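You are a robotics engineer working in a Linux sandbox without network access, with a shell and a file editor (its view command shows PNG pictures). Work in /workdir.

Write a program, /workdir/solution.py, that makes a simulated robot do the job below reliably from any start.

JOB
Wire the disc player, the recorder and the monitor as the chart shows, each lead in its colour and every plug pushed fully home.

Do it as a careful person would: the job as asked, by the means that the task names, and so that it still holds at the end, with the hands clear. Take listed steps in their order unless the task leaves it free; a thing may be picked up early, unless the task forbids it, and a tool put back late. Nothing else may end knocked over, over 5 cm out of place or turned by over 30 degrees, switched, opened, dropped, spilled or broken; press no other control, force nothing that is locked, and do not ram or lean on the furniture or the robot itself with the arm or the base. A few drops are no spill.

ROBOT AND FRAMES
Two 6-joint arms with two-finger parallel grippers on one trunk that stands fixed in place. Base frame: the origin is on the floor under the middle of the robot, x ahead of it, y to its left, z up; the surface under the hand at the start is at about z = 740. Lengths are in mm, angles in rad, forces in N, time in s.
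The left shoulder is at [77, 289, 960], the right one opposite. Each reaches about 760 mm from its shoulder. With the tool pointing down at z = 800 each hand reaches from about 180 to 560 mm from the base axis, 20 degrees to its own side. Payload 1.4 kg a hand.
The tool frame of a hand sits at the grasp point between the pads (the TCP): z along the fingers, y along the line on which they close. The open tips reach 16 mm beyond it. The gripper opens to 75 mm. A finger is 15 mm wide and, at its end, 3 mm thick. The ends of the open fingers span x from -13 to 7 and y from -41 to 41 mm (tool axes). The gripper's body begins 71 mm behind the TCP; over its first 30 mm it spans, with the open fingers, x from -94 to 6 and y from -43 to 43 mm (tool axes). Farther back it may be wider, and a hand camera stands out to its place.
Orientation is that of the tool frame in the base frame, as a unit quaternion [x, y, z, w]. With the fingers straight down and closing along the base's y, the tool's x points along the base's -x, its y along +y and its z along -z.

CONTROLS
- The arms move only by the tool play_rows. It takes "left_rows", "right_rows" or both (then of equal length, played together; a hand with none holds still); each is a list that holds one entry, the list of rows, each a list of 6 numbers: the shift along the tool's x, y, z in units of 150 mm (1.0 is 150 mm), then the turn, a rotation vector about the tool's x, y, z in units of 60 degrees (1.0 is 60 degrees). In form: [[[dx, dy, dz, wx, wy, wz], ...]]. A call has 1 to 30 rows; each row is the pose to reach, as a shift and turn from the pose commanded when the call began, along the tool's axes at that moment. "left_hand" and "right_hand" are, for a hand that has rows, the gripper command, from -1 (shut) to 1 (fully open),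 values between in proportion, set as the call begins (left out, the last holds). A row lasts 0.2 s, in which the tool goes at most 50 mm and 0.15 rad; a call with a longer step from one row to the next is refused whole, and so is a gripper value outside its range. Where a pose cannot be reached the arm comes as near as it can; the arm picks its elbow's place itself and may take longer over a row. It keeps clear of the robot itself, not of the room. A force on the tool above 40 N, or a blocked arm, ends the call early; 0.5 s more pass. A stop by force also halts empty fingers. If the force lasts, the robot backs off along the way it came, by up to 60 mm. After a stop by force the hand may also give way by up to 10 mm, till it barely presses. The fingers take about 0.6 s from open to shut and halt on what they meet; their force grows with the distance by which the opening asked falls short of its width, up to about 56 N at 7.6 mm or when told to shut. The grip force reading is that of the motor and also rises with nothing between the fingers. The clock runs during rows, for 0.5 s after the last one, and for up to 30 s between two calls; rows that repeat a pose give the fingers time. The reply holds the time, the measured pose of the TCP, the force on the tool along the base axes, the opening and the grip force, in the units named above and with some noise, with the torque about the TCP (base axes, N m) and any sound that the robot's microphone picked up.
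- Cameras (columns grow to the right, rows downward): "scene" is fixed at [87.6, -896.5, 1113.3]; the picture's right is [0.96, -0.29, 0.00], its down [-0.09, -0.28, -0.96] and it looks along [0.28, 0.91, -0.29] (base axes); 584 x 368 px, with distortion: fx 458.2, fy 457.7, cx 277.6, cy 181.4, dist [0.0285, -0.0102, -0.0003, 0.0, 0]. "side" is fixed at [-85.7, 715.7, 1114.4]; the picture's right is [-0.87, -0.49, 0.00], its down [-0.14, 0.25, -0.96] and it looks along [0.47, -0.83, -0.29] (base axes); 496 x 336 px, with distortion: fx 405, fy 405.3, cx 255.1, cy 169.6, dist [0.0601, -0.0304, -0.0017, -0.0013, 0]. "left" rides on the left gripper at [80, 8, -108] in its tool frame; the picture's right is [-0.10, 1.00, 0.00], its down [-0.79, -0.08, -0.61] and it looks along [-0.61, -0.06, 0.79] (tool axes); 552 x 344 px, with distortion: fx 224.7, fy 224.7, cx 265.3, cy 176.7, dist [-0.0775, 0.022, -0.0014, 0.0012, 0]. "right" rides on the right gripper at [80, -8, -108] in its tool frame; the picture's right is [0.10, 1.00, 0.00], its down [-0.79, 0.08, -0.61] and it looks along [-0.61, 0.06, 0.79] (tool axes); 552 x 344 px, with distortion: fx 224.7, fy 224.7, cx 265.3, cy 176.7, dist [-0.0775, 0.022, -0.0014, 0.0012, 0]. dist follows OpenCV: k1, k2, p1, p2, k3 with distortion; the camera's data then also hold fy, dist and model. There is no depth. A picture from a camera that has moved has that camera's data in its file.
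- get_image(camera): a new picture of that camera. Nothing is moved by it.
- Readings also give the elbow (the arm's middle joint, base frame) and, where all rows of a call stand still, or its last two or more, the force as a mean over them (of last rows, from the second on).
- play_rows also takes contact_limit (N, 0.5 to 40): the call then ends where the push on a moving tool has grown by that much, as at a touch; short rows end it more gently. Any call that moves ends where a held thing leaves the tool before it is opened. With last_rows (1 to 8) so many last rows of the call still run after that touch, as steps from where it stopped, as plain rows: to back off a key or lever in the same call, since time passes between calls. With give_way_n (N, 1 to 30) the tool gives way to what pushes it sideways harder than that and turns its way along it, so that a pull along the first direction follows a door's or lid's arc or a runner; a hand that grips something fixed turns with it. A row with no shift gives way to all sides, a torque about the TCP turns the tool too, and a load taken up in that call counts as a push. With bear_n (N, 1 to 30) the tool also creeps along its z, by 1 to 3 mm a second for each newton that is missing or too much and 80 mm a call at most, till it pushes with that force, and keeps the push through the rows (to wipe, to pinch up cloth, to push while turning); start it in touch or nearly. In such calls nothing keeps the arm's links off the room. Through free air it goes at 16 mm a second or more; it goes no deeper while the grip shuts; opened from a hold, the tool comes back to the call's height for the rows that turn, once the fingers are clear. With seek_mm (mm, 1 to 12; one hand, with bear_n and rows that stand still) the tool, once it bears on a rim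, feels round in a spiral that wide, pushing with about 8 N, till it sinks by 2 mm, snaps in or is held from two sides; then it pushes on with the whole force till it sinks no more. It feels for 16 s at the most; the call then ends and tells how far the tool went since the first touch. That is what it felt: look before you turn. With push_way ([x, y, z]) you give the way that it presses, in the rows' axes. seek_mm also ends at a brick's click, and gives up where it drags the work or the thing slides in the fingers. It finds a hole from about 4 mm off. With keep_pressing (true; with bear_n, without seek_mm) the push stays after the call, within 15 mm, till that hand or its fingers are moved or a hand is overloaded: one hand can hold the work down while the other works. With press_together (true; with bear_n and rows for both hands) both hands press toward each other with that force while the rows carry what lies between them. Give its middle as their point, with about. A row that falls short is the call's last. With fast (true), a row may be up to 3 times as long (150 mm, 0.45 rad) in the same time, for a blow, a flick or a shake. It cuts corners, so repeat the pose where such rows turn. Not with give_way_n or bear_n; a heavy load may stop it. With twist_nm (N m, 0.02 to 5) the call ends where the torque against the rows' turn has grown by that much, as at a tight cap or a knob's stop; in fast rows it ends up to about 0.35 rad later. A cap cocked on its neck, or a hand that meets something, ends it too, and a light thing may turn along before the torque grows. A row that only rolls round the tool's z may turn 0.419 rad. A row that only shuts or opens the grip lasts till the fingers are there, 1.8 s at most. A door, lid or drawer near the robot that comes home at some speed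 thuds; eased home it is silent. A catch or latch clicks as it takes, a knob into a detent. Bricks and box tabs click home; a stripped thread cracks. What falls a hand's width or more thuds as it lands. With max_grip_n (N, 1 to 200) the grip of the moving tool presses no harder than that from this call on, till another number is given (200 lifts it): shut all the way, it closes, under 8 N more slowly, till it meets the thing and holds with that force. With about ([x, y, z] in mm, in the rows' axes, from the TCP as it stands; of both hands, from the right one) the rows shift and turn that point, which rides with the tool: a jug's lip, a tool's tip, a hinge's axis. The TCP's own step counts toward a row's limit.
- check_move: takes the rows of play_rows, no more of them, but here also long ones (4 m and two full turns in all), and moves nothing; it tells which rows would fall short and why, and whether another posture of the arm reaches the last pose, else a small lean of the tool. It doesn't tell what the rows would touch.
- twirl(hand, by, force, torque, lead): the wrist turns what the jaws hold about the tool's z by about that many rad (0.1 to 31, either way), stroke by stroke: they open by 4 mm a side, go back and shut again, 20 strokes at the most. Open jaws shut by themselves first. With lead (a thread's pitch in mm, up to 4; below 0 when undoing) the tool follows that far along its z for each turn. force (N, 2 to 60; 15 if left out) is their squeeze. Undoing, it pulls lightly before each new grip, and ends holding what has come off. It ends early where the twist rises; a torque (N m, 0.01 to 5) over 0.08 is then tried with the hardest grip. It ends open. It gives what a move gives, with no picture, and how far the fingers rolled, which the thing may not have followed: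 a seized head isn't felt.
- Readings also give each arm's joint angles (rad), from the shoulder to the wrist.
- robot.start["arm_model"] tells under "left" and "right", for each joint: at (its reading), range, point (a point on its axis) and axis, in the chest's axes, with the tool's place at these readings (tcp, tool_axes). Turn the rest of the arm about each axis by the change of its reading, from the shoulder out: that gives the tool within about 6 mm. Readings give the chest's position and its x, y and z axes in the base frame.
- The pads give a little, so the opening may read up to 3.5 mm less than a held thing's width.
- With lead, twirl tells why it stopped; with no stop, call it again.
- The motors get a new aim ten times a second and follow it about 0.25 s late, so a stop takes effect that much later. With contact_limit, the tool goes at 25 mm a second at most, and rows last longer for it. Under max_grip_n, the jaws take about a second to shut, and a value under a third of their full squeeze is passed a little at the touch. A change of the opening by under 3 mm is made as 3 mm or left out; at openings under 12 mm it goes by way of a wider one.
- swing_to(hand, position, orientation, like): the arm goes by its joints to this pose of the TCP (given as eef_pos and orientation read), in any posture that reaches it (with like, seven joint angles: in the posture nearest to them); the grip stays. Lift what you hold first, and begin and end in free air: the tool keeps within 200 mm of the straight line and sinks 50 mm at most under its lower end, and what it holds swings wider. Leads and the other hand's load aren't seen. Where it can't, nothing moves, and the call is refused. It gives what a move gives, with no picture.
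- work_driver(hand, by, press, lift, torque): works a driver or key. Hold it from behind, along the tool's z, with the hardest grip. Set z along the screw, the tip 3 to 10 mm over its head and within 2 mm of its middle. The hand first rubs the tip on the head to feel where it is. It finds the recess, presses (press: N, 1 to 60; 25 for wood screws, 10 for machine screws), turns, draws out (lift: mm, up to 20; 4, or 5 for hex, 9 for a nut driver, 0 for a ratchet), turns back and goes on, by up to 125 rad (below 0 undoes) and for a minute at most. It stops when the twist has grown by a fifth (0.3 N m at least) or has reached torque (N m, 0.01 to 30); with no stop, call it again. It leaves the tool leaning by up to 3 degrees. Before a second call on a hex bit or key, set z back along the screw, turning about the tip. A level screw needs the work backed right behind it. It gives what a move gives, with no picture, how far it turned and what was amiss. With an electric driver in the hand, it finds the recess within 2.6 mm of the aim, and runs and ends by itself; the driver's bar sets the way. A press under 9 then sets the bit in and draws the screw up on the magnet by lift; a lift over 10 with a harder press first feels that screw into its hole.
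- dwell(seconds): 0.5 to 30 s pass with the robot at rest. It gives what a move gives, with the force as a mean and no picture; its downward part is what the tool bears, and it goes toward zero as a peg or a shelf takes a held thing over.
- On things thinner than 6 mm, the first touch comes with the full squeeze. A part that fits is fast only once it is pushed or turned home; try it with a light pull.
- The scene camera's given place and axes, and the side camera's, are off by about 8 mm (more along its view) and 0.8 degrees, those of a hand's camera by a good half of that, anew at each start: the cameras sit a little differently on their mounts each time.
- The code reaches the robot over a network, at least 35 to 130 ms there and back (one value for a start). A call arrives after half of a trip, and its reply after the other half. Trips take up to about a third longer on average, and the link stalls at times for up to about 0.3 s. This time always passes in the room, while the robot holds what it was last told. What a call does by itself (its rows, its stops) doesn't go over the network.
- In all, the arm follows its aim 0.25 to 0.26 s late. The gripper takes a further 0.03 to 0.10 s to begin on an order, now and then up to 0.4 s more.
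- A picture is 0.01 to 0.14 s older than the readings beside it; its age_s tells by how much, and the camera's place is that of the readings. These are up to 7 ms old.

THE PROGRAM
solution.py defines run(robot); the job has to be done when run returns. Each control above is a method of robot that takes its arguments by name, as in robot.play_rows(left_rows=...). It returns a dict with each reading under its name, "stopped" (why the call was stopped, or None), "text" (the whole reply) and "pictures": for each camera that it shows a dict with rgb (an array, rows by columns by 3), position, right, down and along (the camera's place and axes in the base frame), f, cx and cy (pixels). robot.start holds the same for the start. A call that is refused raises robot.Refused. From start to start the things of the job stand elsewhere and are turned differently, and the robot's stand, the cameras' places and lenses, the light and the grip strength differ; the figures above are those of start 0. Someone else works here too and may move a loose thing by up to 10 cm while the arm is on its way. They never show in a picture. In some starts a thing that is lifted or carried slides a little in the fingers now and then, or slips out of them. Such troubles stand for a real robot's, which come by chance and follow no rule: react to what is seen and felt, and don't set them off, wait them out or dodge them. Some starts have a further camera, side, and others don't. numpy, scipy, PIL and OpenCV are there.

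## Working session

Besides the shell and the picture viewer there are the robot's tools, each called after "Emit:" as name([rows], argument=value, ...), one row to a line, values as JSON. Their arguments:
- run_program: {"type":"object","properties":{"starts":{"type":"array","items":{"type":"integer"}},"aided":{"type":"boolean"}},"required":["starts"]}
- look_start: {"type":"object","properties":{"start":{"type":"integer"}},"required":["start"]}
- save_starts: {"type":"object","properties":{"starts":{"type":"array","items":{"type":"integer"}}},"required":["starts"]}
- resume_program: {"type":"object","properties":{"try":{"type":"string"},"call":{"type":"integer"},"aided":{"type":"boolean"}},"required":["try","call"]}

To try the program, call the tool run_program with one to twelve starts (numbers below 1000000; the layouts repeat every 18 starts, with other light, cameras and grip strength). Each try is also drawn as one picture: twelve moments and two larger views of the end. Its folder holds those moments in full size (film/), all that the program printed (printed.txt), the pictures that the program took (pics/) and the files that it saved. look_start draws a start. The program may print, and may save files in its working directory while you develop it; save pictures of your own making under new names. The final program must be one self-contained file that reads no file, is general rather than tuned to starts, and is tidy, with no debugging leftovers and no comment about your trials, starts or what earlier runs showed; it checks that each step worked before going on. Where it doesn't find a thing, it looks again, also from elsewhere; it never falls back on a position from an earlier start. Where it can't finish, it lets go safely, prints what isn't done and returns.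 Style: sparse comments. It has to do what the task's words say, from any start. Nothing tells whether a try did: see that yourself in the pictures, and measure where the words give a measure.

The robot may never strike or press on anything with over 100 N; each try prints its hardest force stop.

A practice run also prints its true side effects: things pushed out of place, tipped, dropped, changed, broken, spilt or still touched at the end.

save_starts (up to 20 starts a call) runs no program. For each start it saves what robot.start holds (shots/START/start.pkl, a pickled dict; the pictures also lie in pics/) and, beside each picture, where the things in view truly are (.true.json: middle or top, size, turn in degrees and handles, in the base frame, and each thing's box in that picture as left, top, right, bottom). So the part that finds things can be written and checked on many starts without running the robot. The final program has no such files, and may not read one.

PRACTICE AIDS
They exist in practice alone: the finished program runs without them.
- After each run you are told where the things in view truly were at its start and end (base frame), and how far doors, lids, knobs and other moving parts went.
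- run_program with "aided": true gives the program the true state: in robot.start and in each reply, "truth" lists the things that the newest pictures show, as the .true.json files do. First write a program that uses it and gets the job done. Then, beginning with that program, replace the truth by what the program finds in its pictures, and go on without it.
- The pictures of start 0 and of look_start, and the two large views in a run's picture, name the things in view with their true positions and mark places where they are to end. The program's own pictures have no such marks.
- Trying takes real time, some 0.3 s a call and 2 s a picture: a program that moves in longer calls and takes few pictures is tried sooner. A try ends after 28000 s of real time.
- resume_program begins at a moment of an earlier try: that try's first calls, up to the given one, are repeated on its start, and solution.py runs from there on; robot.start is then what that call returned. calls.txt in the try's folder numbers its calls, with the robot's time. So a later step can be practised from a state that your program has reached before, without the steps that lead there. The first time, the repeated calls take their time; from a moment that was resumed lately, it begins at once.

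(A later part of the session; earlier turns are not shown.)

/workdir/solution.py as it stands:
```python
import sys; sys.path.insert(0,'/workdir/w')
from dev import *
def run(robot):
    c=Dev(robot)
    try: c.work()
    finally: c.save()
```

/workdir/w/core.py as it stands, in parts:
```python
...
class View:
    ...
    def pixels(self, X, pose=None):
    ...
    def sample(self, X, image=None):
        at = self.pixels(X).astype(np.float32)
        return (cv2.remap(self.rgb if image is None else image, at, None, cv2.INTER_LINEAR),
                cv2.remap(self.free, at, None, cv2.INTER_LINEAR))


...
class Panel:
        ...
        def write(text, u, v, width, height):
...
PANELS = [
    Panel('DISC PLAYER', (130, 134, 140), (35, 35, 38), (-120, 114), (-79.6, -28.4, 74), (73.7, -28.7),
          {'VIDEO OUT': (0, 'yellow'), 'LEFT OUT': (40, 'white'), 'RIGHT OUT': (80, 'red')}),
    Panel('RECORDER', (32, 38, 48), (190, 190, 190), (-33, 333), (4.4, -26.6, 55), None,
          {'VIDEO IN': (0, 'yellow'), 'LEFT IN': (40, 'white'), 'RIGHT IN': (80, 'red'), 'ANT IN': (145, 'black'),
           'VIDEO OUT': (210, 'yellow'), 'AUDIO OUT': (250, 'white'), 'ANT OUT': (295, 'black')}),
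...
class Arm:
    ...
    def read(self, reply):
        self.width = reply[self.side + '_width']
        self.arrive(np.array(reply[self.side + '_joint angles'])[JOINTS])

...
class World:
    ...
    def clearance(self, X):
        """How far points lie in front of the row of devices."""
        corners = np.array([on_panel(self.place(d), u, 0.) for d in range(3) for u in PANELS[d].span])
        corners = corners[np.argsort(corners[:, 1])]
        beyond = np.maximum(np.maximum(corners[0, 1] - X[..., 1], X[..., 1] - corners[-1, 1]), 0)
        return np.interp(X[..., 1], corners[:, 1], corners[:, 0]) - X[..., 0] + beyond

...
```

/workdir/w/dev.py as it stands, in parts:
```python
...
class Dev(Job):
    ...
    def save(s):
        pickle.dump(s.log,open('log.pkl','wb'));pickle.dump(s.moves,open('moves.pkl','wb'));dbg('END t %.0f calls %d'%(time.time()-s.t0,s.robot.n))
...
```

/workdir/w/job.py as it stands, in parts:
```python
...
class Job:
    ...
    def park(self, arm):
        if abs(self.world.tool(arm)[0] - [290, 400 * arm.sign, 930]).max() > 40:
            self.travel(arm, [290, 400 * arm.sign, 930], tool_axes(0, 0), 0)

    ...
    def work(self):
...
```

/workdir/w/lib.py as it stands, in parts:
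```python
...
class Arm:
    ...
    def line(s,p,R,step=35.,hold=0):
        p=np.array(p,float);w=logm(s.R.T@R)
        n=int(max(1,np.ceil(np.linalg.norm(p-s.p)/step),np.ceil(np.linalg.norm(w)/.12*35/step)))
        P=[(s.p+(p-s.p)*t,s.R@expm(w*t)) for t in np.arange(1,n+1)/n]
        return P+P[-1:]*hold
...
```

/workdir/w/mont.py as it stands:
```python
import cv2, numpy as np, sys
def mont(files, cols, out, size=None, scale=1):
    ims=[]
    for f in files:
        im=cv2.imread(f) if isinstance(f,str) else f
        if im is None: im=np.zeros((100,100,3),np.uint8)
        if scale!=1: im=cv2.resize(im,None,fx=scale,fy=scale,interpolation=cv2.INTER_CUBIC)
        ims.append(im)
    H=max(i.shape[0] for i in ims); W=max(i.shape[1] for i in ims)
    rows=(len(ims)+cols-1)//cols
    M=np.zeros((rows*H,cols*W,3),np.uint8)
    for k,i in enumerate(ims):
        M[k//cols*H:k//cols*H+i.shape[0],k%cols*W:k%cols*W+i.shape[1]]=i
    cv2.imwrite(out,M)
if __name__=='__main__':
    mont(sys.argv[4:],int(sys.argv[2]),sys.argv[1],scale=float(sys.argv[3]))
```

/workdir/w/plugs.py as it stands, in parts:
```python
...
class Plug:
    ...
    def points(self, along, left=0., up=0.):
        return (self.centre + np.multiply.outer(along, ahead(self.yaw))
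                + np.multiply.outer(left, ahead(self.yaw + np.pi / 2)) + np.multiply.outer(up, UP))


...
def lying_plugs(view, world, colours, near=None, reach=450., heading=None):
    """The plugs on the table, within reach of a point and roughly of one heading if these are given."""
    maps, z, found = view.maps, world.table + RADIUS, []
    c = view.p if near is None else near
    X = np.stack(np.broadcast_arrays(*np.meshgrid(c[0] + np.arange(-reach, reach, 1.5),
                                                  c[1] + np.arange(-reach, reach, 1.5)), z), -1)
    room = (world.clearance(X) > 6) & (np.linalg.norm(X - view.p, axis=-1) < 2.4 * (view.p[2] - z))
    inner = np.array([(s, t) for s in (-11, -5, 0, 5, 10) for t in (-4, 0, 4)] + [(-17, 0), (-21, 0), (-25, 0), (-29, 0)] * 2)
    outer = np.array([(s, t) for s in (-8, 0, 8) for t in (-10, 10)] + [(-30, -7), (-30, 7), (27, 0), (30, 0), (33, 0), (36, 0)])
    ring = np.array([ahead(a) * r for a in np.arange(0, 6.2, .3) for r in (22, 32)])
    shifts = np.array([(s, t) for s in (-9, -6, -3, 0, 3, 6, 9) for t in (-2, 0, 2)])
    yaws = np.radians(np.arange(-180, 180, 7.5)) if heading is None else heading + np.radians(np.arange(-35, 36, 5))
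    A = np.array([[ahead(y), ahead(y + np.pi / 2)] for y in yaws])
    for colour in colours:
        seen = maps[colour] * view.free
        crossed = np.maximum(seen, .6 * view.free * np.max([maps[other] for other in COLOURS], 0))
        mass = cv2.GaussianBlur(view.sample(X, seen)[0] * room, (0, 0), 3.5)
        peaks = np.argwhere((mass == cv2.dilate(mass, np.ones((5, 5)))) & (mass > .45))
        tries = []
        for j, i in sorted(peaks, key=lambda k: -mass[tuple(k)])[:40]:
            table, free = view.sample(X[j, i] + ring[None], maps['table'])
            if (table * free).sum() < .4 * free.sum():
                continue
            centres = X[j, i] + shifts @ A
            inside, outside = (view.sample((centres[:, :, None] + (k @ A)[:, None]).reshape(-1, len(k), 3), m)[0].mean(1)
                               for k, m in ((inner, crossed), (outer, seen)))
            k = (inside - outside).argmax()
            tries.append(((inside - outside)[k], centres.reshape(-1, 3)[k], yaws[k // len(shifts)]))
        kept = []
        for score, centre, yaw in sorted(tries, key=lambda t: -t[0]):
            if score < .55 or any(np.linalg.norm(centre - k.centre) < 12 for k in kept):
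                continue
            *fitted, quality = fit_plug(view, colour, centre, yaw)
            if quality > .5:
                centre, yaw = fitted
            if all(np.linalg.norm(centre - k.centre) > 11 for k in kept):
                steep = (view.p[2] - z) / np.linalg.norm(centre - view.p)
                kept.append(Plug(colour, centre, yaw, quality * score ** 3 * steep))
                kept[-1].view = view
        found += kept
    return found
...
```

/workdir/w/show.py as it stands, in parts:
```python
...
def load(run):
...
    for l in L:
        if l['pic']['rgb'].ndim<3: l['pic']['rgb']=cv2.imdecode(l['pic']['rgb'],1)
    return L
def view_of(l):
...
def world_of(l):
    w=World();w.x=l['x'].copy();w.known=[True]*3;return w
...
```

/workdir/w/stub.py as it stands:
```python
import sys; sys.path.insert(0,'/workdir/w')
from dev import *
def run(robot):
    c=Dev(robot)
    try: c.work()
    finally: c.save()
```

```bash
cd /workdir/w && sed -n 1,420p job.py
```

```text
from plugs import *
import copy
from scipy.optimize import linear_sum_assignment

# ---------------------------------------------------------------- the job

CHART = [('red', (0, 'RIGHT OUT'), (1, 'RIGHT IN')),
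         ('white', (1, 'AUDIO OUT'), (2, 'AUDIO IN')),
         ('white', (0, 'LEFT OUT'), (1, 'LEFT IN')),
         ('yellow', (0, 'VIDEO OUT'), (1, 'VIDEO IN')),
         ('black', (1, 'ANT OUT'), (2, 'ANT IN')),
         ('yellow', (1, 'VIDEO OUT'), (2, 'VIDEO IN'))]
CABLE = 325.
PITCH = np.radians(28)
OPEN = 24.
GIVE = .33  # mm a newton by which the arm bends beyond its readings
STANDS = (10.5, 11.5, 14.)  # the push that each device takes without sliding, N
GRIP = np.array([.85, 0, 11.45])  # a held plug's centre in the tool frame
AXIS = tool_axes(0, PITCH)[0]
GRIPS = [(0, PITCH), (np.pi, PITCH), (0, 0), (np.pi, 0)]  # the hand's heading from the plug's, and its pitch
HAND = np.array([(x, y, z) for x in (-94, 6) for y in (-43, 43) for z in (-71, -101)]
                + [(x, y, -108) for x in (60, 100) for y in (-35, 35)] + [(9, -35, -45), (9, 35, -45)])


class Failed(Exception):
    pass


class Lead:
    def __init__(self, colour, *sockets):
        self.colour, self.sockets = colour, sockets
        self.open = list(sockets)
        self.plugs = []


class Job:
    def __init__(self, robot):
        self.robot, self.world = robot, World()
        self.arms = [Arm(robot, side) for side in ('left', 'right')]
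        self.leads = [Lead(*link) for link in CHART]
        for arm, other in zip(self.arms, self.arms[::-1]):
            view = View(robot.start['pictures'][arm.side])
            arm.mount, _ = fit_mount([(view, arm.width)], arm.told_mount(view, *arm.home))
            arm.other = other

    def note(self, *words):
        pass

    # ------------------------------------------------------------ seeing and moving

    def look(self, arm, **options):
        view = View(self.robot.get_image(camera=arm.side)['pictures'][arm.side])
        p, R = arm.told_mount(view, *arm.chain(arm.q)[:2])
        R = view.R @ R.T
        arm.arrive(arm.solve(view.p - R @ p, R, arm.q))
        view.free = finger_mask(view, arm.mount, arm.width)
        self.world.observe(arm, view, **options)
        view.maps = colour_maps(view)
        return view

    def joints(self, arm, p, R, q=None):
        return arm.solve(p, R, arm.q if q is None else q, lambda q: self.world.tool(arm, q))

    def move(self, arm, poses, opening=None, step=36., **options):
        """Go straight through the true poses, slowing down at the end."""
        poses = [self.world.tool(arm)] + poses
        turns = [turn_of(a[1].T @ b[1]) for a, b in zip(poses, poses[1:])]
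        ends = np.cumsum([0] + [max(np.linalg.norm(b[0] - a[0]), 330 * np.linalg.norm(w), 1e-3)
                                for a, b, w in zip(poses, poses[1:], turns)])
        path, q, s = [], arm.q, 0.
        while s < ends[-1]:
            k = np.searchsorted(ends, s, 'right') - 1
            s = min(s + np.clip(.65 * (ends[-1] - s), 2.5, step), ends[k + 1])
            t = (s - ends[k]) / (ends[k + 1] - ends[k])
            q = self.joints(arm, poses[k][0] + t * (poses[k + 1][0] - poses[k][0]), poses[k][1] @ turn(turns[k] * t), q)
            path.append(q)
        return arm.follow(path, int(step < 10), opening, **options)

    def route(self, arm, p, R, height):
        """Poses that lead up, across in front of the devices, and down to the pose."""
        if arm.other.sign * (self.world.tool(arm.other)[0][1] - p[1]) < 330:
            self.park(arm.other)
        p0, R0 = self.world.tool(arm)
        p, z = np.array(p, float), self.world.table + height
        a, b = p0 + UP * max(z - p0[2], 0), p + UP * max(z - p[2], 0)
        start, end = (np.array([np.arctan2(-M[0, 1], M[1, 1]), np.arcsin(-M[2, 0])]) for M in (R0, R))
        poses = [(a, R0)]
        n = int(max(np.linalg.norm(b - a) / 40, abs(end - start).max() / .5)) + 1
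        for t in np.arange(1, n) / n:
            spot, (yaw, pitch) = a + (b - a) * t, start + (end - start) * t
            if all(self.world.known):
                room = 60 + 50 * (1 - pitch / PITCH)
                spot[0] -= max(room - self.world.clearance(spot + np.outer([-45, 0, 45], [0, 1, 0])).min(), 0)
            poses.append((spot, tool_axes(yaw, pitch)))
        return poses + [(b, R), (p, R)]

    def travel(self, arm, p, R, opening=None, height=110.):
        self.move(arm, self.route(arm, p, R, height), opening, rest=2)

    def park(self, arm):
        if abs(self.world.tool(arm)[0] - [290, 400 * arm.sign, 930]).max() > 40:
            self.travel(arm, [290, 400 * arm.sign, 930], tool_axes(0, 0), 0)

    def scan(self, x, y):
        """A picture from above of the table about this point."""
        arm, spot = self.arms[int(y < 0)], np.array([x - 60, np.clip(y, -480, 480), 920])
        spot[0] -= max(115 - self.world.clearance(spot + np.outer([-60, 0, 60], [0, 1, 0])).min(), 0)
        spot[0] = np.clip(spot[0], 300, 420)
        self.travel(arm, spot, tool_axes(0, 0), 0)
        return self.look(arm, doubt=1.5)

    # ------------------------------------------------------------ finding the devices and the leads

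    def survey(self):
        """Find the three panels, and with them the errors of both arms."""
        for back, aside, up in ((0, 0, 0), (-30, 70, -20), (20, -60, 20)):
            for arm in self.arms:
                for (x, y, z), yaw, pitch, opening in (((320, 40, 870), 0, 25, 75), ((330, 230, 860), 10, 25, 0),
                                                       ((310, 400, 900), 0, 12, 75)):
                    self.travel(arm, [x - back, (y + aside) * arm.sign, z + up],
                                tool_axes(*np.radians([yaw * arm.sign, pitch])), opening)
                    self.look(arm, search=True)
            if all(self.world.known) and all(map(self.world.calibrated, self.arms)):
                return
        raise Failed('a device was not found')

    def find_leads(self):
        found = []
        for x, ys in ((0, (-400, -250, -90, 90, 250, 400)), (480, (330, 170, 10, -170, -330))):
            for y in ys:
                found += lying_plugs(self.scan(x, y), self.world, COLOURS)
            found = merged(found)
            if all(sum(p.colour == c and p.worth > .5 for p in found) >= 2 * sum(c == link[0] for link in CHART)
                   for c in COLOURS):
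                break
        self.note('found', found)
        for colour in COLOURS:
            leads = sorted((lead for lead in self.leads if lead.colour == colour), key=lambda lead: lead.sockets[0][0])
            plugs = [p for p in found if p.colour == colour][:6]
            plugs += [Plug(colour, self.front_of(lead)) for lead in leads for _ in lead.sockets]
            pairs = min(pairings(plugs, len(leads)), key=lambda pairs: sum(unlike_ends(*pair) for pair in pairs))
            for lead, pair in zip(leads, sorted(pairs, key=lambda pair: -max(pair, key=lambda p: p.worth).centre[1])):
                lead.plugs = pair
                for plug in pair:
                    plug.cable = trace(plug)

    def front_of(self, lead):
        middle = np.mean([self.world.socket(*socket)[0] for socket in lead.sockets], 0)
        return np.array([middle[0] - 130, middle[1], self.world.table + RADIUS])

    def loop(self, lead):
        """Roughly where the lead hangs once both its plugs are in."""
        (a, way_a), (b, way_b) = (self.world.socket(*socket) for socket in lead.sockets)
        legs = [spot - way * s for spot, way in ((a, way_a), (b, way_b)) for s in (10, 20, 30)]
        a, b, t = a - 40 * way_a, b - 40 * way_b, np.linspace(0, 1, 50)[:, None]
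        for k in range(20, 260, 4):
            X = (1 - t) ** 2 * (a * (1 + 2 * t) - 3 * t * k * way_a) + t ** 2 * (b * (3 - 2 * t) - 3 * (1 - t) * k * way_b)
            if np.linalg.norm(np.diff(X, axis=0), axis=1).sum() > CABLE:
                break
        return np.vstack([legs, X])

    def points(self, leads):
        """Where these leads hang or lie."""
        return np.vstack([np.empty((0, 3))] + [self.loop(lead) for lead in leads if not lead.open]
                         + [spot.centre for lead in leads for plug in lead.plugs for spot in plug.cable]
                         + [plug.points(np.arange(-20, 30, 10)) for lead in leads for plug in lead.plugs])

    def others(self, lead):
        return self.points([other for other in self.leads if other is not lead])

    def next_lead(self, leads):
        """The lead to begin with, so that no plug has a cable beside or over it when its turn comes."""
        def harm(a, b):
            gaps = np.array([np.linalg.norm((loops[a] - p.centre)[:, :2], axis=1).min() for p in b.plugs])
            middle, way = np.mean([p.centre for p in a.plugs], 0), unit(sum(ahead(p.yaw) for p in a.plugs))
            on_top = any(-170 < (p.centre - middle) @ way < 0 and abs((p.centre - middle) @ np.cross(UP, way)) < 48
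                         for p in b.plugs)
            return (np.clip((34 - gaps) / 16, 0, 1).sum() + .4 * on_top
                    + 1.5 * sum(crowding(p, self.points([b])) for p in a.plugs))

        loops = {lead: self.loop(lead) for lead in leads}
        cost = {(a, b): harm(a, b) for a, b in itertools.permutations(leads, 2)}
        order = min(itertools.permutations(leads),
                    key=lambda order: round(sum(cost[pair] for pair in itertools.combinations(order, 2)), 1))
        self.note('order', [(l.colour, l.sockets[0][0]) for l in order], sum(cost[pair] for pair in itertools.combinations(order, 2)))
        return order[0]

    def assign(self, lead, colour, found):
        """Update the loose plugs of a colour from those found. Tells whether all of this lead's are among them."""
        old = [(other, p) for other in self.leads if other.colour == colour for p in other.plugs]
        cost = np.array([[70. if other is lead else 120.] * (len(found) + len(old)) for other, _ in old], ndmin=2)
        for (i, (other, was)), (j, now) in itertools.product(enumerate(old), enumerate(found)):
            gap = np.linalg.norm(was.centre - now.centre)
            cost[i, j] = (min(.2 * gap, 35) if other is lead else gap) + 20 / (1 + 2 * now.worth)
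            cost[i, j] += sum(max(np.linalg.norm(now.centre - s) - CABLE - 30, 0) for s in self.fixed(other))
        picks = linear_sum_assignment(cost)[1]
        if any(other is lead and j >= len(found) for (other, _), j in zip(old, picks)):
            return False
        for (_, plug), j in zip(old, picks):
            if j < len(found):
                plug.become(found[j])
        return True

    def fixed(self, lead):
        return [self.world.socket(*socket)[0] for socket in lead.sockets if socket not in lead.open]

    def refind(self, lead):
        """Look again for the lead's loose plugs, and note where the others lie now."""
        x, y = np.mean([p.centre for p in lead.plugs], 0)[:2]
        for spot in self.fixed(lead):
            y = np.clip(y, spot[1] - 150, spot[1] + 150)
        colours = [colour for colour in COLOURS if any(other.plugs for other in self.leads if other.colour == colour)]
        found = []
        for dx, dy, least in ((0, 0, .3), (60, 100, .3), (60, -100, .3), (-60, 240, .2), (-60, -240, .12)):
            found = merged(found + lying_plugs(self.scan(x + dx, y + dy), self.world, colours))
            self.note('refind', [p for p in found if p.colour == lead.colour])
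            if self.assign(lead, lead.colour, [p for p in found if p.colour == lead.colour and p.worth > least]):
                for colour in colours:
                    if colour != lead.colour:
                        self.assign(None, colour, [p for p in found if p.colour == colour and p.worth > .3])
                return
        raise Failed('a %s plug was not found' % lead.colour)

    # ------------------------------------------------------------ taking and carrying a plug

    def grasp_pose(self, plug, grip, lift=0., shift=0.):
        R = tool_axes(plug.yaw + grip[0], grip[1])
        return np.r_[plug.centre[:2], self.world.table + RADIUS + lift] + shift - R @ GRIP, R

    def margin(self, arm, p, R):
        """By how much the arm can take this pose; below 0 if it cannot or the hand would meet a device."""
        X = p + HAND @ R.T
        if (self.world.clearance(X) < np.where(X[:, 2] > self.world.table + 92, -20, 8)).any():
            return -1.
        return arm.reaches(p, R) - .1

    def locate(self, arm, plug, reach):
        """Correct the plug's place from a near picture. Gives the picture, and how far off the plug was."""
        view = self.look(arm)
        seen = lying_plugs(view, self.world, [plug.colour], plug.centre, reach, plug.yaw)
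        self.note('seen', seen)
        best = max(seen, key=lambda p: p.worth, default=None)
        if best is None or best.worth < .1:
            return view, None
        gap = np.linalg.norm(best.centre - plug.centre)
        plug.centre, plug.yaw = best.centre, best.yaw
        return view, gap

    def reach_for(self, arm, plug, grip):
        """Bring the open fingers just above the plug, with other cables swept aside."""
        self.travel(arm, *self.grasp_pose(plug, grip, 60), 0)
        above, gap = self.locate(arm, plug, 25)
        if gap is None or self.margin(arm, *self.grasp_pose(plug, grip)) < -.05:
            raise Failed('a %s plug had moved' % plug.colour)
        loops = self.points([lead for lead in self.leads if not lead.open])
        shift = free_shift(above, self.world, plug, loops[self.world.clearance(loops) < 75])
        self.note('shift', shift)
        self.move(arm, [self.grasp_pose(plug, grip, lift, shift) for lift in (52, 16)])
        if np.linalg.norm(shift) > 3:
            self.move(arm, [self.grasp_pose(plug, grip, 16)], step=8, learn=False)
        arm.send([arm.order] * 2, OPEN)
        near, gap = self.locate(arm, plug, 18)
        if gap and gap > 8:
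            raise Failed('a %s plug had moved' % plug.colour)
        # Deep shadow looks like black cable, so black counts only where that lead is known to pass.
        black = self.points([lead for lead in self.leads if lead.colour == 'black' != plug.colour])
        colours = COLOURS[:3 + (np.linalg.norm((black - plug.centre)[:, :2], axis=1).min(initial=99) < 25)]
        area = fouling(plug, (above, near), colours)
        self.note('fouling', area)
        plug.fouled = area > 25 + 30 * plug.misses
        if plug.fouled:
            raise Failed('a cable lay beside a %s plug' % plug.colour)

    def lift(self, arm, spot, grip, back):
        """Grip with the fingertips on the table, and lift backward. Gives the spot in the tool frame."""
        self.move(arm, [self.grasp_pose(spot, grip, lift) for lift in (11, -2.5)], step=6, learn=False)
        p, R = self.world.tool(arm)
        arm.send([arm.q] * 4, 0)
        self.note('held', (spot.centre - p) @ R, arm.width)
        self.move(arm, [(p + UP * 25 - ahead(spot.yaw) * back, R)])
        return (spot.centre - p) @ R

    def carry(self, arm, p, R):
        """Take what is held there in short stages, so that a cable that has caught is not pulled on."""
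        poses, stage, width = self.route(arm, p, R, 85.), [], arm.width
        for pose in poses:
            stage.append(pose)
            if pose is poses[-1] or np.linalg.norm(pose[0] - self.world.tool(arm)[0]) > 50:
                self.move(arm, stage, rest=1 + (pose is poses[-1]))
                stage = []
                if arm.width < width - 4:
                    raise Failed('a plug slipped out')
                if np.linalg.norm(self.world.tool(arm)[0] - pose[0]) > 16:
                    raise Failed('a cable caught')

    def resting_place(self, arm, lead, plug, spot, grip):
        """Where to lay the gripped spot so that the plug lies free near its sockets and points at the devices."""
        things = np.vstack([self.others(lead), np.zeros(3)] + [p.centre for p in lead.plugs if p is not plug])
        behind, places = min(np.linalg.norm(spot.centre - plug.centre), 70), []
        for dx, dy, yaw in itertools.product((20, -10, -40), range(-450, 451, 30), (0, .7, 1.4)):
            place = Plug(plug.colour, self.front_of(lead) + [dx, dy, 0], np.copysign(yaw, spot.yaw))
            cost = .15 * abs(dy) + 40 * yaw + sum(max(np.linalg.norm(place.centre - s) - 210, 0) for s in self.fixed(lead))
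            cost -= min(np.linalg.norm((things - place.centre)[:, :2], axis=1).min(), 40)
            place.centre = place.points(-behind)
            places.append((cost, place))
        for _, place in sorted(places, key=lambda p: p[0]):
            if self.margin(arm, *self.grasp_pose(place, grip)) > 0:
                return place
        return spot

    def put_down(self, arm, plug, grip):
        self.travel(arm, *self.grasp_pose(plug, grip, 10), height=85.)
        self.move(arm, [self.grasp_pose(plug, grip, -1)], step=5, learn=False)

    def let_go(self, arm):
        arm.send([arm.q] * 3, OPEN)
        p, R = self.world.tool(arm)
        self.move(arm, [(p + UP * 20 - R @ AXIS * 3, R), (p + UP * 45 - R @ AXIS * 25, R)])

    # ------------------------------------------------------------ plugging in

    def socket_pose(self, socket, tip, depth, lift=0., nod=0.):
        """The pose that sets the pin's tip so deep in the socket."""
        spot, way = self.world.socket(*socket)
        R = tool_axes(self.world.place(socket[0])[2], PITCH - nod)
        return spot + way * depth + UP * lift - R @ tip, R

    def offset(self, arm, socket, tip):
        """The pin's tip from the socket: depth, left, up."""
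        (p, R), (spot, way) = self.world.tool(arm), self.world.socket(*socket)
        return np.array([way, np.cross(UP, way), UP]) @ (p + R @ tip - spot)

    def sight_panel(self, arm, d, **options):
        """A picture that is sure to show where panel d stands."""
        view = self.look(arm, **options)
        return sum(mark[0] == d for mark in view.marks) >= 2 or self.world.recover(arm, view, d)

    def check_grip(self, arm, socket, colour, tip):
        """Carry the plug before its socket, dip it against the table's blue and see where its tip is."""
        self.carry(arm, *self.socket_pose(socket, tip, -75, 25, PITCH - .1))
        seen = tip_error(self.look(arm), arm.mount, tip, AXIS)
        self.note('tip', seen and seen[0])
        if seen is None:
            return tip
        error = seen[0] - (1.5 if colour == 'black' else -.5)
        if abs(error) > 5:
            raise Failed('a %s plug sat askew in the fingers' % colour)
        rise = error * (.25 if error > 0 else .7)  # a tip that shows high has mostly slid ahead
        normal = tool_axes(0, PITCH)[2]
        return tip + normal * rise + AXIS * (error - rise * (seen[1] @ normal)) / (seen[1] @ AXIS)

    def line_up(self, arm, socket, tip):
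        """Bring the pin just before the socket, guided by the panel's print."""
        self.move(arm, [self.socket_pose(socket, tip, -32, 15), self.socket_pose(socket, tip, -25)], step=25)
        if not self.sight_panel(arm, socket[0]):
            self.move(arm, [self.socket_pose(socket, tip, -90, 35)], rest=2)
            if not self.sight_panel(arm, socket[0]):
                raise Failed('the %s was lost from sight' % PANELS[socket[0]].name.lower())
            self.move(arm, [self.socket_pose(socket, tip, -32, 15), self.socket_pose(socket, tip, -25)], step=25)
            self.look(arm)
        self.move(arm, [self.socket_pose(socket, tip, -11)], step=8)
        self.look(arm)
        self.note('offset', self.offset(arm, socket, tip))
        for again in range(4):
            self.move(arm, [self.socket_pose(socket, tip, depth) for depth in [-17, -11] * bool(again) + [-4]], step=8)
            miss = np.linalg.norm(self.offset(arm, socket, tip)[1:])
            self.note('  last', self.offset(arm, socket, tip))
            if miss < 2:
                return
        if miss > 6:
            raise Failed('a cable caught')

    def press(self, arm, socket, tip, force, depth=None, down=0., nod=0.):
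        """Push along the socket with this force, and down, which keeps the device from sliding."""
        depth = self.offset(arm, socket, tip)[0] - GIVE * force if depth is None else depth
        q = self.joints(arm, *self.socket_pose(socket, tip, depth + np.copysign(4, force), nod=nod))
        way = np.sign(self.joints(arm, *self.socket_pose(socket, tip, depth + np.copysign(14, force), nod=nod), q) - q)
        push = self.world.socket(*socket)[1] * force - UP * down
        load = arm.jacobian(q, tip - AXIS * 5)[:3].T @ push / 1000 / STIFFNESS
        done = arm.send([q + arm.lead(q, way) + load] * 2)
        felt = self.offset(arm, socket, tip) - [GIVE * force * done, 0, 0]
        self.note('push', force, down, felt, 'SNAP' * arm.snapped)
        return felt, done

    def relax(self, arm):
        arm.send([(arm.q + arm.order) / 2, arm.q, arm.q])

    def caught(self, arm, socket, tip):
        """Whether the socket holds the pin against a sideways move."""
        self.relax(arm)
        (p, R), way = self.world.tool(arm), self.world.socket(*socket)[1]
        before = self.offset(arm, socket, tip)[1]
        self.move(arm, [(p - way * 1.5 + np.cross(UP, way) * 8, R)], step=4, learn=False)
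        self.note('sideways', self.offset(arm, socket, tip)[1] - before)
        return self.offset(arm, socket, tip)[1] - before < 5

    def enter(self, arm, socket, tip):
        """Set the pin into the socket's mouth. Gives how deep it sits, or None if it met the panel."""
        self.move(arm, [self.socket_pose(socket, tip, 2)], step=5, learn=False)
        for force in (3, 6, 9):
            felt, _ = self.press(arm, socket, tip, force)
        if arm.snapped or (felt[0] > 4.5 and abs(felt[1:]).max() < 4) or self.caught(arm, socket, tip):
            return felt[0]

    def seat(self, arm, socket, tip, depth):
        """Push harder and harder till the plug snaps home, at other tilts if it jams."""
        stands = STANDS[socket[0]]
        for nod in (.01, .08, -.05):
            for force in range(12, 30, 2):
                felt, done = self.press(arm, socket, tip, force, depth, 1.15 * max(force - stands, 0), nod)
                slid = felt[0] > depth + 11
                if arm.snapped or slid or felt[2] < -6 or not done:
                    break
            self.relax(arm)
            self.world.loosen(socket[0], 3 + 5 * slid)
            if arm.snapped or felt[2] < -6:
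                break
            stands -= 3 * slid
            self.sight_panel(arm, socket[0], doubt=2)
            depth = self.offset(arm, socket, tip)[0] + 1
```

```bash
cd /workdir/w && sed -n 420,900p job.py; cat dev.py; cat rep.py; cat show.py
```

```text
            depth = self.offset(arm, socket, tip)[0] + 1
        return arm.snapped

    def draw_out(self, arm, socket, tip):
        """Pull lightly. Tells whether the plug came free."""
        depth = self.offset(arm, socket, tip)[0]
        for force in (-3, -7, -11):
            self.press(arm, socket, tip, force, depth, max(-force - 7, 0))
            if self.offset(arm, socket, tip)[0] < -5:
                return True
        self.relax(arm)
        return self.offset(arm, socket, tip)[0] < 0

    def plug_in(self, arm, socket, colour, centre):
        for lift in (0, 2, -2.5, 4.5):
            tip = self.check_grip(arm, socket, colour, centre + AXIS * TIP[colour]) - tool_axes(0, PITCH)[2] * lift
            self.line_up(arm, socket, tip)
            arm.snapped = False
            depth = self.enter(arm, socket, tip)
            if depth is not None and (self.seat(arm, socket, tip, depth) or not self.draw_out(arm, socket, tip)):
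                self.note('RESULT', socket, 'heard' if arm.snapped else 'SILENT', 'stall %.1f' % depth, 'end', self.offset(arm, socket, tip))
                return
            self.move(arm, [self.socket_pose(socket, tip, -30)], step=15)
        raise Failed('a %s plug would not go in' % colour)

    # ------------------------------------------------------------ the whole

    def choose(self, lead):
        """The next plug, where to grip it, the arm, the grip, and its socket: None if it must be laid down anew first."""
        others, options = self.others(lead), []
        for plug, socket, arm in itertools.product(lead.plugs, lead.open, self.arms):
            pose = self.socket_pose(socket, GRIP + AXIS * TIP[lead.colour], 12)
            insert = arm.reaches(*pose) - .1
            cost = 1000 * (insert < 0) + 600 * plug.misses
            for mate in (p for p in lead.plugs if p is not plug):
                side = 1 if socket == lead.sockets[0] else -1
                cost += np.linalg.norm(mate.centre - pose[0]) + 500 * (side * (plug.centre[1] - mate.centre[1]) < 0)
                cost += 400 * (side * (pose[0][1] - mate.centre[1]) < 45)
            for spot, grip in itertools.product([plug] * (not plug.fouled) + plug.cable[3::2], GRIPS):
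                direct = spot is plug and grip == GRIPS[0] and insert > 0
                extra = 450 * crowding(spot, others) - 50 * min(insert, .6) + 100 * (grip[1] == 0)
                if not direct:
                    extra += 1500 + 2 * np.linalg.norm(spot.centre - plug.centre) + 100 * (grip[0] > 0)
                options.append((cost + extra, plug, spot, arm, grip, socket if direct else None))
        for _, plug, spot, arm, grip, socket in sorted(options, key=lambda o: o[0]):
            if self.margin(arm, *self.grasp_pose(spot, grip)) > 0:
                return plug, spot, arm, grip, socket
        raise Failed('a %s plug lies out of reach' % lead.colour)

    def move_plug(self, lead, plug, spot, arm, grip, socket):
        """Take one plug into its socket, or to a better place on the table."""
        lifted = False
        try:
            if spot is plug:
                self.reach_for(arm, plug, grip)
            else:
                self.travel(arm, *self.grasp_pose(spot, grip, 16), 0)
                arm.send([arm.order] * 2, OPEN)
            centre = self.lift(arm, spot, grip, 12 if spot is plug else 40)
            lifted = True
            if spot is plug and not 8 < arm.width < 14:
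                raise Failed('a %s plug was missed' % plug.colour)
            if socket:
                self.plug_in(arm, socket, lead.colour, GRIP + AXIS * (AXIS @ (centre - GRIP)))
                lead.open.remove(socket)
                lead.plugs.remove(plug)
            else:
                place = self.resting_place(arm, lead, plug, spot, grip)
                self.carry(arm, *self.grasp_pose(place, grip, 40))
                self.put_down(arm, place, grip)
                plug.centre, plug.fouled = place.centre, False
        except (Failed, self.robot.Refused) as why:
            print('Trying again:', why)
            self.note('FAILED', why)
            plug.misses += 1
            if lifted:
                if arm.width > 8 or spot is not plug:
                    self.put_down(arm, spot, grip)
                for d in range(3):
                    self.world.loosen(d, 3)
        self.let_go(arm)

    def wire(self, lead):
        for _ in range(7):
            if lead.open:
                self.refind(lead)
                choice = self.choose(lead)
                self.note('next', choice[0], choice[4], choice[2].side, np.degrees(choice[3]), choice[1] is not choice[0] and choice[1])
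                self.move_plug(lead, *choice)

    def inspect(self):
        """Reopen any socket that is seen to be empty."""
        for y in (-280, -120, 40, 200, 360):
            empty = [mark[:2] for mark in self.scan(0, y).marks if mark[2] == 0 and mark[4] > .82]
            self.note('empty', empty)
            for lead in self.leads:
                for d, label in lead.sockets:
                    if (d, PANELS[d].sockets[label][0]) in empty and (d, label) not in lead.open:
                        lead.open.append((d, label))
                        lead.plugs.append(Plug(lead.colour, self.front_of(lead)))

    def work(self):
        self.survey()
        self.find_leads()
        for _ in range(3):
            waiting = [lead for lead in self.leads if lead.open]
            while waiting:
                lead = self.next_lead(waiting)
                waiting.remove(lead)
                try:
                    self.wire(lead)
                except Failed as why:
                    print('Put off:', why)
                    self.note('PUT OFF', why)
            self.inspect()
            if not any(lead.open for lead in self.leads):
                break
        for arm in self.arms:
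            self.park(arm)
        print('open', [lead.open for lead in self.leads])
import sys,time,pickle,traceback,builtins
sys.path.insert(0,'/workdir/w')
import job
from job import *
np.set_printoptions(precision=1,suppress=True,linewidth=200)
rad=np.radians
Plug.__repr__=lambda p:'<%s %.0f %.0f %.0f° w%.2f>'%(p.colour,p.centre[0],p.centre[1],np.degrees(p.yaw),p.worth)
_dbg=[]
def dbg(*a):
    if not _dbg: _dbg.append(open('dbg.txt','w'))
    _dbg[0].write(' '.join(str(x) for x in a)+'\n');_dbg[0].flush()
class Counted:
    def __init__(s,r,n=0): s.r=r;s.n=n;s.start=r.start;s.Refused=r.Refused;s.truth=None;s.moves=[]
    def __getattr__(s,k):
        f=getattr(s.r,k)
        def g(**kw):
            s.n+=1;r=f(**kw)
            if k=='get_image': s.last=r
            extra=[l for l in r.get('text','').split('\n') if not l.startswith(('left','right','time','chest','stops so far')) and k!='get_image']
            if extra or r.get('stopped'): dbg('   TEXT',s.n,r.get('stopped'),extra)
            return r
        return g
class Dev(Job):
    def __init__(s,robot):
        s.log=[];s.moves=[];s.t0=time.time();Job.__init__(s,Counted(robot))
    def note(s,*w): dbg('[%d #%d]'%(s.robot.n,len(s.log)-1),*w)
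    def look(s,a,**kw):
        w=s.world;b=w.camera(a,a.q);v=Job.look(s,a,**kw);r=s.robot.last;f=sys._getframe(1).f_code.co_name
        pic=dict(r['pictures'][a.side]);pic['rgb']=cv2.imencode('.png',pic['rgb'])[1]
        jump=v.p+140*v.R[:,2]-b[0]-140*b[1][:,2]
        s.log.append(dict(side=a.side,tag=f,pic=pic,q=a.q,order=a.order,play=a.play,width=a.width,pose=(v.p,v.R),mount=a.mount,x=w.x.copy(),truth=r.get('truth'),tool=w.tool(a),n=s.robot.n,marks=len(v.marks),jump=jump,lead=getattr(s,'now',None)))
        if np.linalg.norm(jump)>8 or len(v.marks)<3: s.note('   look',f,a.side,len(v.marks),'jump',jump)
        return v
    def move(s,a,poses,*x,**kw):
        q0=a.q;ok=Job.move(s,a,poses,*x,**kw);p,R=s.world.tool(a)
        s.moves.append(dict(side=a.side,q0=q0,q=a.q,order=a.order,target=s.joints(a,*poses[-1]),lag=a.lag.copy(),err=p-poses[-1][0],kw=kw,tag=sys._getframe(1).f_code.co_name,slack=a.slack(a.q)))
        if np.linalg.norm(p-poses[-1][0])>7: s.note('   move',a.side,poses[-1][0],'err',p-poses[-1][0])
        return ok
    def wire(s,lead):
        if not lead.open: return
        s.now=lead.colour;s.snap('lead%d'%s.leads.index(lead));s.note('==== lead',lead.colour,lead.sockets,'t %.0f'%(time.time()-s.t0));return Job.wire(s,lead)
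    def move_plug(s,lead,plug,*a):
        s.last_move=(lead,plug)+a;s.snap('p%d'%s.robot.n);return Job.move_plug(s,lead,plug,*a)
    def snap(s,name):
        dbg('SNAP',name,'call',s.robot.n)
        for a in s.arms: a.robot=None
        for l in s.leads:
            for p in l.plugs: p.view=None
        pickle.dump({**{k:v for k,v in s.__dict__.items() if k not in('robot','log','moves')},'n':s.robot.n},open('snap_%s.pkl'%name,'wb'))
        for a in s.arms: a.robot=s.robot
    def save(s):
        pickle.dump(s.log,open('log.pkl','wb'));pickle.dump(s.moves,open('moves.pkl','wb'));dbg('END t %.0f calls %d'%(time.time()-s.t0,s.robot.n))
def resume(robot,run,name,cls=Dev):
    st=pickle.load(open('/workdir/runs/%s/snap_%s.pkl'%(run,name),'rb'))
    c=cls.__new__(cls);c.__dict__.update(st);c.robot=Counted(robot,st['n']);c.log=[];c.moves=[];c.t0=time.time()
    for a in c.arms: a.robot=c.robot
    return c
import sys,re,glob
for d in sorted(glob.glob('/workdir/runs/%s*'%sys.argv[1])):
    try: t=open(d+'/dbg.txt').read()
    except: continue
    ok=len(re.findall('RESULT.*heard',t));print('=====',d.split('/')[-1],'heard',ok,re.findall('END.*',t),'max F',re.findall(r'push (\S+) .*SNAP\n.*push.*SNAP',t))
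    for l in t.split('\n'):
        if re.search('FAILED|PUT OFF|SILENT|sideways|stopped in|thud|next.* None ',l): print('  ',l[:150])
import sys;sys.path.insert(0,'/workdir/w')
from dev import *
from mont import mont
import glob
def load(run):
    L=pickle.load(open(sorted(glob.glob('/workdir/runs/%s*/log.pkl'%run),key=len)[0],'rb'))
    for l in L:
        if l['pic']['rgb'].ndim<3: l['pic']['rgb']=cv2.imdecode(l['pic']['rgb'],1)
    return L
def view_of(l):
    v=View(l['pic']);v.p,v.R=l['pose'];v.free=finger_mask(v,l['mount'],l['width']);v.maps=colour_maps(v);return v
def world_of(l):
    w=World();w.x=l['x'].copy();w.known=[True]*3;return w
NEAR=(156,90,416,290)
def show(run,sel,cols=3,crop=None,scale=1,out='/workdir/w/a.png',gain=1.2):
    L=load(run);ims=[]
    for i,l in enumerate(L):
        if not (sel(i,l) if callable(sel) else i in sel): continue
        im=l['pic']['rgb'][::-1,::-1,::-1]
        if crop: im=im[crop[1]:crop[3],crop[0]:crop[2]]
        im=cv2.resize(np.clip(im*gain,0,255).astype(np.uint8),None,fx=scale,fy=scale,interpolation=cv2.INTER_CUBIC)
        cv2.putText(im,'%d %s %s'%(i,l['side'][0],l['tag']),(4,16),0,.55,(0,255,0),1);ims.append(im)
    mont(ims,cols,out)
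```

```bash
cd /workdir/w && cat t13.py && ls ../runs | tail -30 && python3 - <<'E'
import json,glob
import numpy as np
for s in range(18):
    fs=glob.glob('/workdir/shots/%d/**/*.true.json'%s,recursive=True)
    P={}
    for f in fs:
        t=json.load(open(f))
        t=t if isinstance(t,list) else t.get('things',t)
        for o in t:
            P[o['name']]=o
    if s==0: print(list(P.values())[:3]); print(list(P))
E
```

```text
from show import *
for run in ('024_start3','024_start10'):
    L=load(run);j=Dev.__new__(Dev);st=pickle.load(open(sorted(glob.glob('/workdir/runs/%s/snap_lead0.pkl'%run))[0],'rb'));j.__dict__.update(st);j.note=print
    j.leads=[Lead(*l) for l in CHART];it=iter(L[6:12]);j.scan=lambda x,y:view_of(next(it));t=time.time();j.find_leads();print(time.time()-t)
    t=time.time();lead=j.next_lead(j.leads);print(time.time()-t)
    for lead in j.leads:
        t=time.time();c=j.choose(lead);print(c[0],c[2].side,c[4],[len(p.cable) for p in lead.plugs],'%.1f'%(time.time()-t))
        for p in lead.plugs: p.fouled=True
        c=j.choose(lead);print('   ',c[0],c[1],c[2].side,c[3],j.resting_place(c[2],lead,c[0],c[1],c[3]),'%.1f'%(time.time()-t))
    j.scan=lambda x,y:view_of(L[9]);j.refind(j.leads[0])
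009_start4
009_start5
009_start6
009_start7
009_start8
009_start9
010_start0
010_start13
010_start14
010_start15
010_start16
010_start17
011_start0
012_start0
013_start1
013_start2
013_start3
013_start4
014_start2
015_start2
016_start2
017_start2
018_start2
019_start2
020_start4
021_start2
022_start2
023_start2
024_start10
024_start3
[{'name': 'yellow lead', 'centre': [332.0, -415.0, 743.0], 'corners': [[411.0, -374.0, 746.0], [278.0, -390.0, 742.0], [278.0, -444.0, 742.0], [411.0, -454.0, 746.0]], 'top_z': 746.0, 'box': [-21, 111, -3, 135]}, {'name': 'yellow plug', 'centre': [437.0, -454.0, 746.0], 'size': [13.0, 13.0, 56.0], 'yaw': -90.0, 'tilt': 90, 'foot_top_z': [740.0, 753.0]}, {'name': 'white lead', 'centre': [283.0, -183.0, 743.0], 'corners': [[262.0, -133.0, 742.0], [230.0, -184.0, 742.0], [327.0, -257.0, 746.0], [368.0, -188.0, 746.0]], 'top_z': 746.0, 'box': [18, 0, 93, 111]}]
['yellow lead', 'yellow plug', 'white lead', 'white plug', 'red lead', 'red plug', 'black lead', 'black plug']
```

```bash
cd /workdir/w && python3 - <<'E'
s=open('plugs.py').read()
s=s.replace("""            k = (inside - outside).argmax()
            tries.append(((inside - outside)[k], centres.reshape(-1, 3)[k], yaws[k // len(shifts)]))
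""","""            k = (inside - outside).argmax()
            centre = centres.reshape(-1, 3)[k]
            beside = centre + flanks @ A[k // len(shifts)]
            table, free = view.sample(beside, maps['table'])
            if np.maximum(table, 1 - free * (world.clearance(beside) > 6)).mean(1).min() > .25:
                tries.append(((inside - outside)[k], centre, yaws[k // len(shifts)]))
""")
s=s.replace("""    shifts = np.array([(s, t) for s in (-9,""","""    flanks = np.array([[(s, side * t) for s in range(-20, 21, 5) for t in range(14, 40, 4)] for side in (-1, 1)])
    shifts = np.array([(s, t) for s in (-9,""")
open('plugs.py','w').write(s)
s=open('job.py').read()
s=s.replace("import copy\n","")
s=s.replace("""                break
        for arm in self.arms:
            self.park(arm)
        print('open', [lead.open for lead in self.leads])
""","""                break

    def finish(self):
        for lead in self.leads:
            for d, label in lead.open:
                print('Not done: no %s plug in %s of the %s' % (lead.colour, label, PANELS[d].name.lower()))
        for arm in self.arms:
            self.park(arm)


def run(robot):
    job = Job(robot)
    try:
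        job.work()
    except (Failed, robot.Refused) as why:
        print('Stopped:', why)
    finally:
        job.finish()
""")
open('job.py','w').write(s)
open('stub.py','w').write("""import sys; sys.path.insert(0,'/workdir/w')
from dev import *
def run(robot):
    c=Dev(robot)
    try: c.work()
    except Failed as why: print('Stopped',why)
    finally:
        c.finish(); c.save()
""")
E
cp stub.py ../solution.py; python3 t13.py 2>&1 | cut -c1-400
```

```text
found [<red 338 38 -35° w3.18>, <red 384 102 -34° w2.76>, <black 352 -146 -28° w2.41>, <white 420 50 -8° w2.16>, <black 389 -76 -29° w2.14>, <white 406 -30 -10° w1.96>, <yellow 453 324 -11° w1.89>, <yellow 354 -349 2° w1.74>, <yellow 358 -428 2° w1.64>, <yellow 436 246 -10° w1.46>, <white 442 -198 -19° w1.22>, <white 419 -273 -18° w0.96>, <black 192 -143 89° w0.49>, <black 188 -248 95° w0.31>, <bl
4.592374801635742
order [('red', 0), ('white', 1), ('yellow', 0), ('white', 0), ('black', 1), ('yellow', 1)] 1.1583945357058194
0.016966819763183594
<red 338 38 -35° w3.18> left (1, 'RIGHT IN') [30, 30] 0.0
    <red 338 38 -35° w3.18> <red 266 85 -29° w0.00> left (0, np.float64(0.4886921905584123)) <red 276 106 0° w0.00> 0.1
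<white 442 -198 -19° w1.22> right (1, 'AUDIO OUT') [30, 30] 0.1
    <white 442 -198 -19° w1.22> <white 398 -187 -14° w0.00> right (0, np.float64(0.4886921905584123)) <white 308 -260 0° w0.00> 0.1
<white 420 50 -8° w2.16> left (0, 'LEFT OUT') [30, 30] 0.0
    <white 420 50 -8° w2.16> <white 374 57 -8° w0.00> left (0, np.float64(0.4886921905584123)) <white 363 146 0° w0.00> 0.1
<yellow 436 246 -10° w1.46> left (1, 'VIDEO IN') [30, 30] 0.1
    <yellow 436 246 -10° w1.46> <yellow 392 257 -13° w0.00> left (0, np.float64(0.4886921905584123)) <yellow 365 186 0° w0.00> 0.1
<black 352 -146 -28° w2.41> right (2, 'ANT IN') [30, 30] 0.1
    <black 352 -146 -28° w2.41> <black 312 -123 -22° w0.00> right (0, np.float64(0.4886921905584123)) <black 309 -213 0° w0.00> 0.1
<yellow 354 -349 2° w1.74> right (1, 'VIDEO OUT') [23, 26] 0.0
    <yellow 354 -349 2° w1.74> <yellow 308 -351 2° w0.00> right (0, np.float64(0.4886921905584123)) <yellow 340 -221 0° w0.00> 0.1
refind [<red 337 37 -35° w0.76>, <red 386 101 -35° w0.67>]
found [<yellow 360 191 -3° w2.71>, <yellow 363 271 -2° w2.37>, <white 373 -140 18° w2.31>, <white 351 -63 19° w2.19>, <white 441 22 -22° w2.16>, <yellow 425 -308 18° w1.78>, <black 433 -30 17° w1.67>, <red 460 201 -39° w1.59>, <white 475 95 -22° w1.39>, <black 462 -107 21° w1.24>, <red 511 263 -38° w1.14>, <yellow 451 -383 17° w0.88>, <black 363 -50 12° w0.37>, <red 355 179 -172° w0.22>, <black 37
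5.053059101104736
order [('red', 0), ('white', 0), ('yellow', 0), ('black', 1), ('yellow', 1), ('white', 1)] 1.3845948080486812
0.01596808433532715
<red 460 201 -39° w1.59> left (1, 'RIGHT IN') [30, 30] 0.1
    <red 460 201 -39° w1.59> <red 421 216 24° w0.00> left (0, np.float64(0.4886921905584123)) <red 413 168 0° w0.00> 0.1
<white 373 -140 18° w2.31> right (2, 'AUDIO IN') [30, 30] 0.1
    <white 373 -140 18° w2.31> <white 283 -172 23° w0.00> right (0, np.float64(0.4886921905584123)) <white 349 -232 0° w0.00> 0.1
<white 475 95 -22° w1.39> left (0, 'LEFT OUT') [30, 30] 0.1
    <white 475 95 -22° w1.39> <white 435 116 -20° w0.00> left (0, np.float64(0.4886921905584123)) <white 383 178 0° w0.00> 0.1
<yellow 363 271 -2° w2.37> left (0, 'VIDEO OUT') [30, 24] 0.1
    <yellow 363 271 -2° w2.37> <yellow 317 275 1° w0.00> left (0, np.float64(0.4886921905584123)) <yellow 415 248 0° w0.00> 0.1
<black 462 -107 21° w1.24> right (2, 'ANT IN') [30, 30] 0.1
    <black 462 -107 21° w1.24> <black 419 -122 21° w0.00> right (0, np.float64(0.4886921905584123)) <black 375 -215 0° w0.00> 0.1
<yellow 425 -308 18° w1.78> right (1, 'VIDEO OUT') [30, 30] 0.1
    <yellow 425 -308 18° w1.78> <yellow 381 -323 18° w0.00> right (0, np.float64(0.4886921905584123)) <yellow 376 -193 0° w0.00> 0.1
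refind [<red 461 201 -37° w0.62>, <red 512 264 -37° w0.36>]
```

```bash
cd /workdir/w && cat > t20.py <<'E'
from show import *
L=load('024_start3');ims=[]
for i in range(6,12):
    v=view_of(L[i]);w=world_of(L[i]);f=lying_plugs(v,w,['black'])
    im=np.clip(v.rgb[...,::-1]*1.5,0,255).astype(np.uint8).copy()
    for p in f:
        if p.worth>.05:
            a,b=v.pixels(p.points(np.array([-30.,13])));cv2.line(im,tuple(map(int,a)),tuple(map(int,b)),(0,255,0),1)
    print(i,[p for p in f if p.worth>.05]);ims.append(im[::-1,::-1])
mont(ims,2,'a.png')
E
python3 t20.py
```

```text
6 [<black 353 -146 -27° w0.47>, <black 390 -76 -29° w0.29>, <black 188 -248 95° w0.28>]
7 [<black 352 -146 -28° w0.65>, <black 389 -76 -26° w0.50>, <black 192 -143 89° w0.49>]
8 [<black 350 -146 -27° w0.52>, <black 201 217 -123° w0.17>, <black 196 -30 86° w0.28>, <black 391 -77 -27° w0.28>]
9 [<black 350 -145 -30° w0.61>, <black 389 -76 -29° w0.63>]
10 [<black 387 -74 -30° w0.44>, <black 349 -145 -32° w0.21>, <black 305 566 4° w0.27>]
11 [<black 207 286 -105° w0.25>]
```

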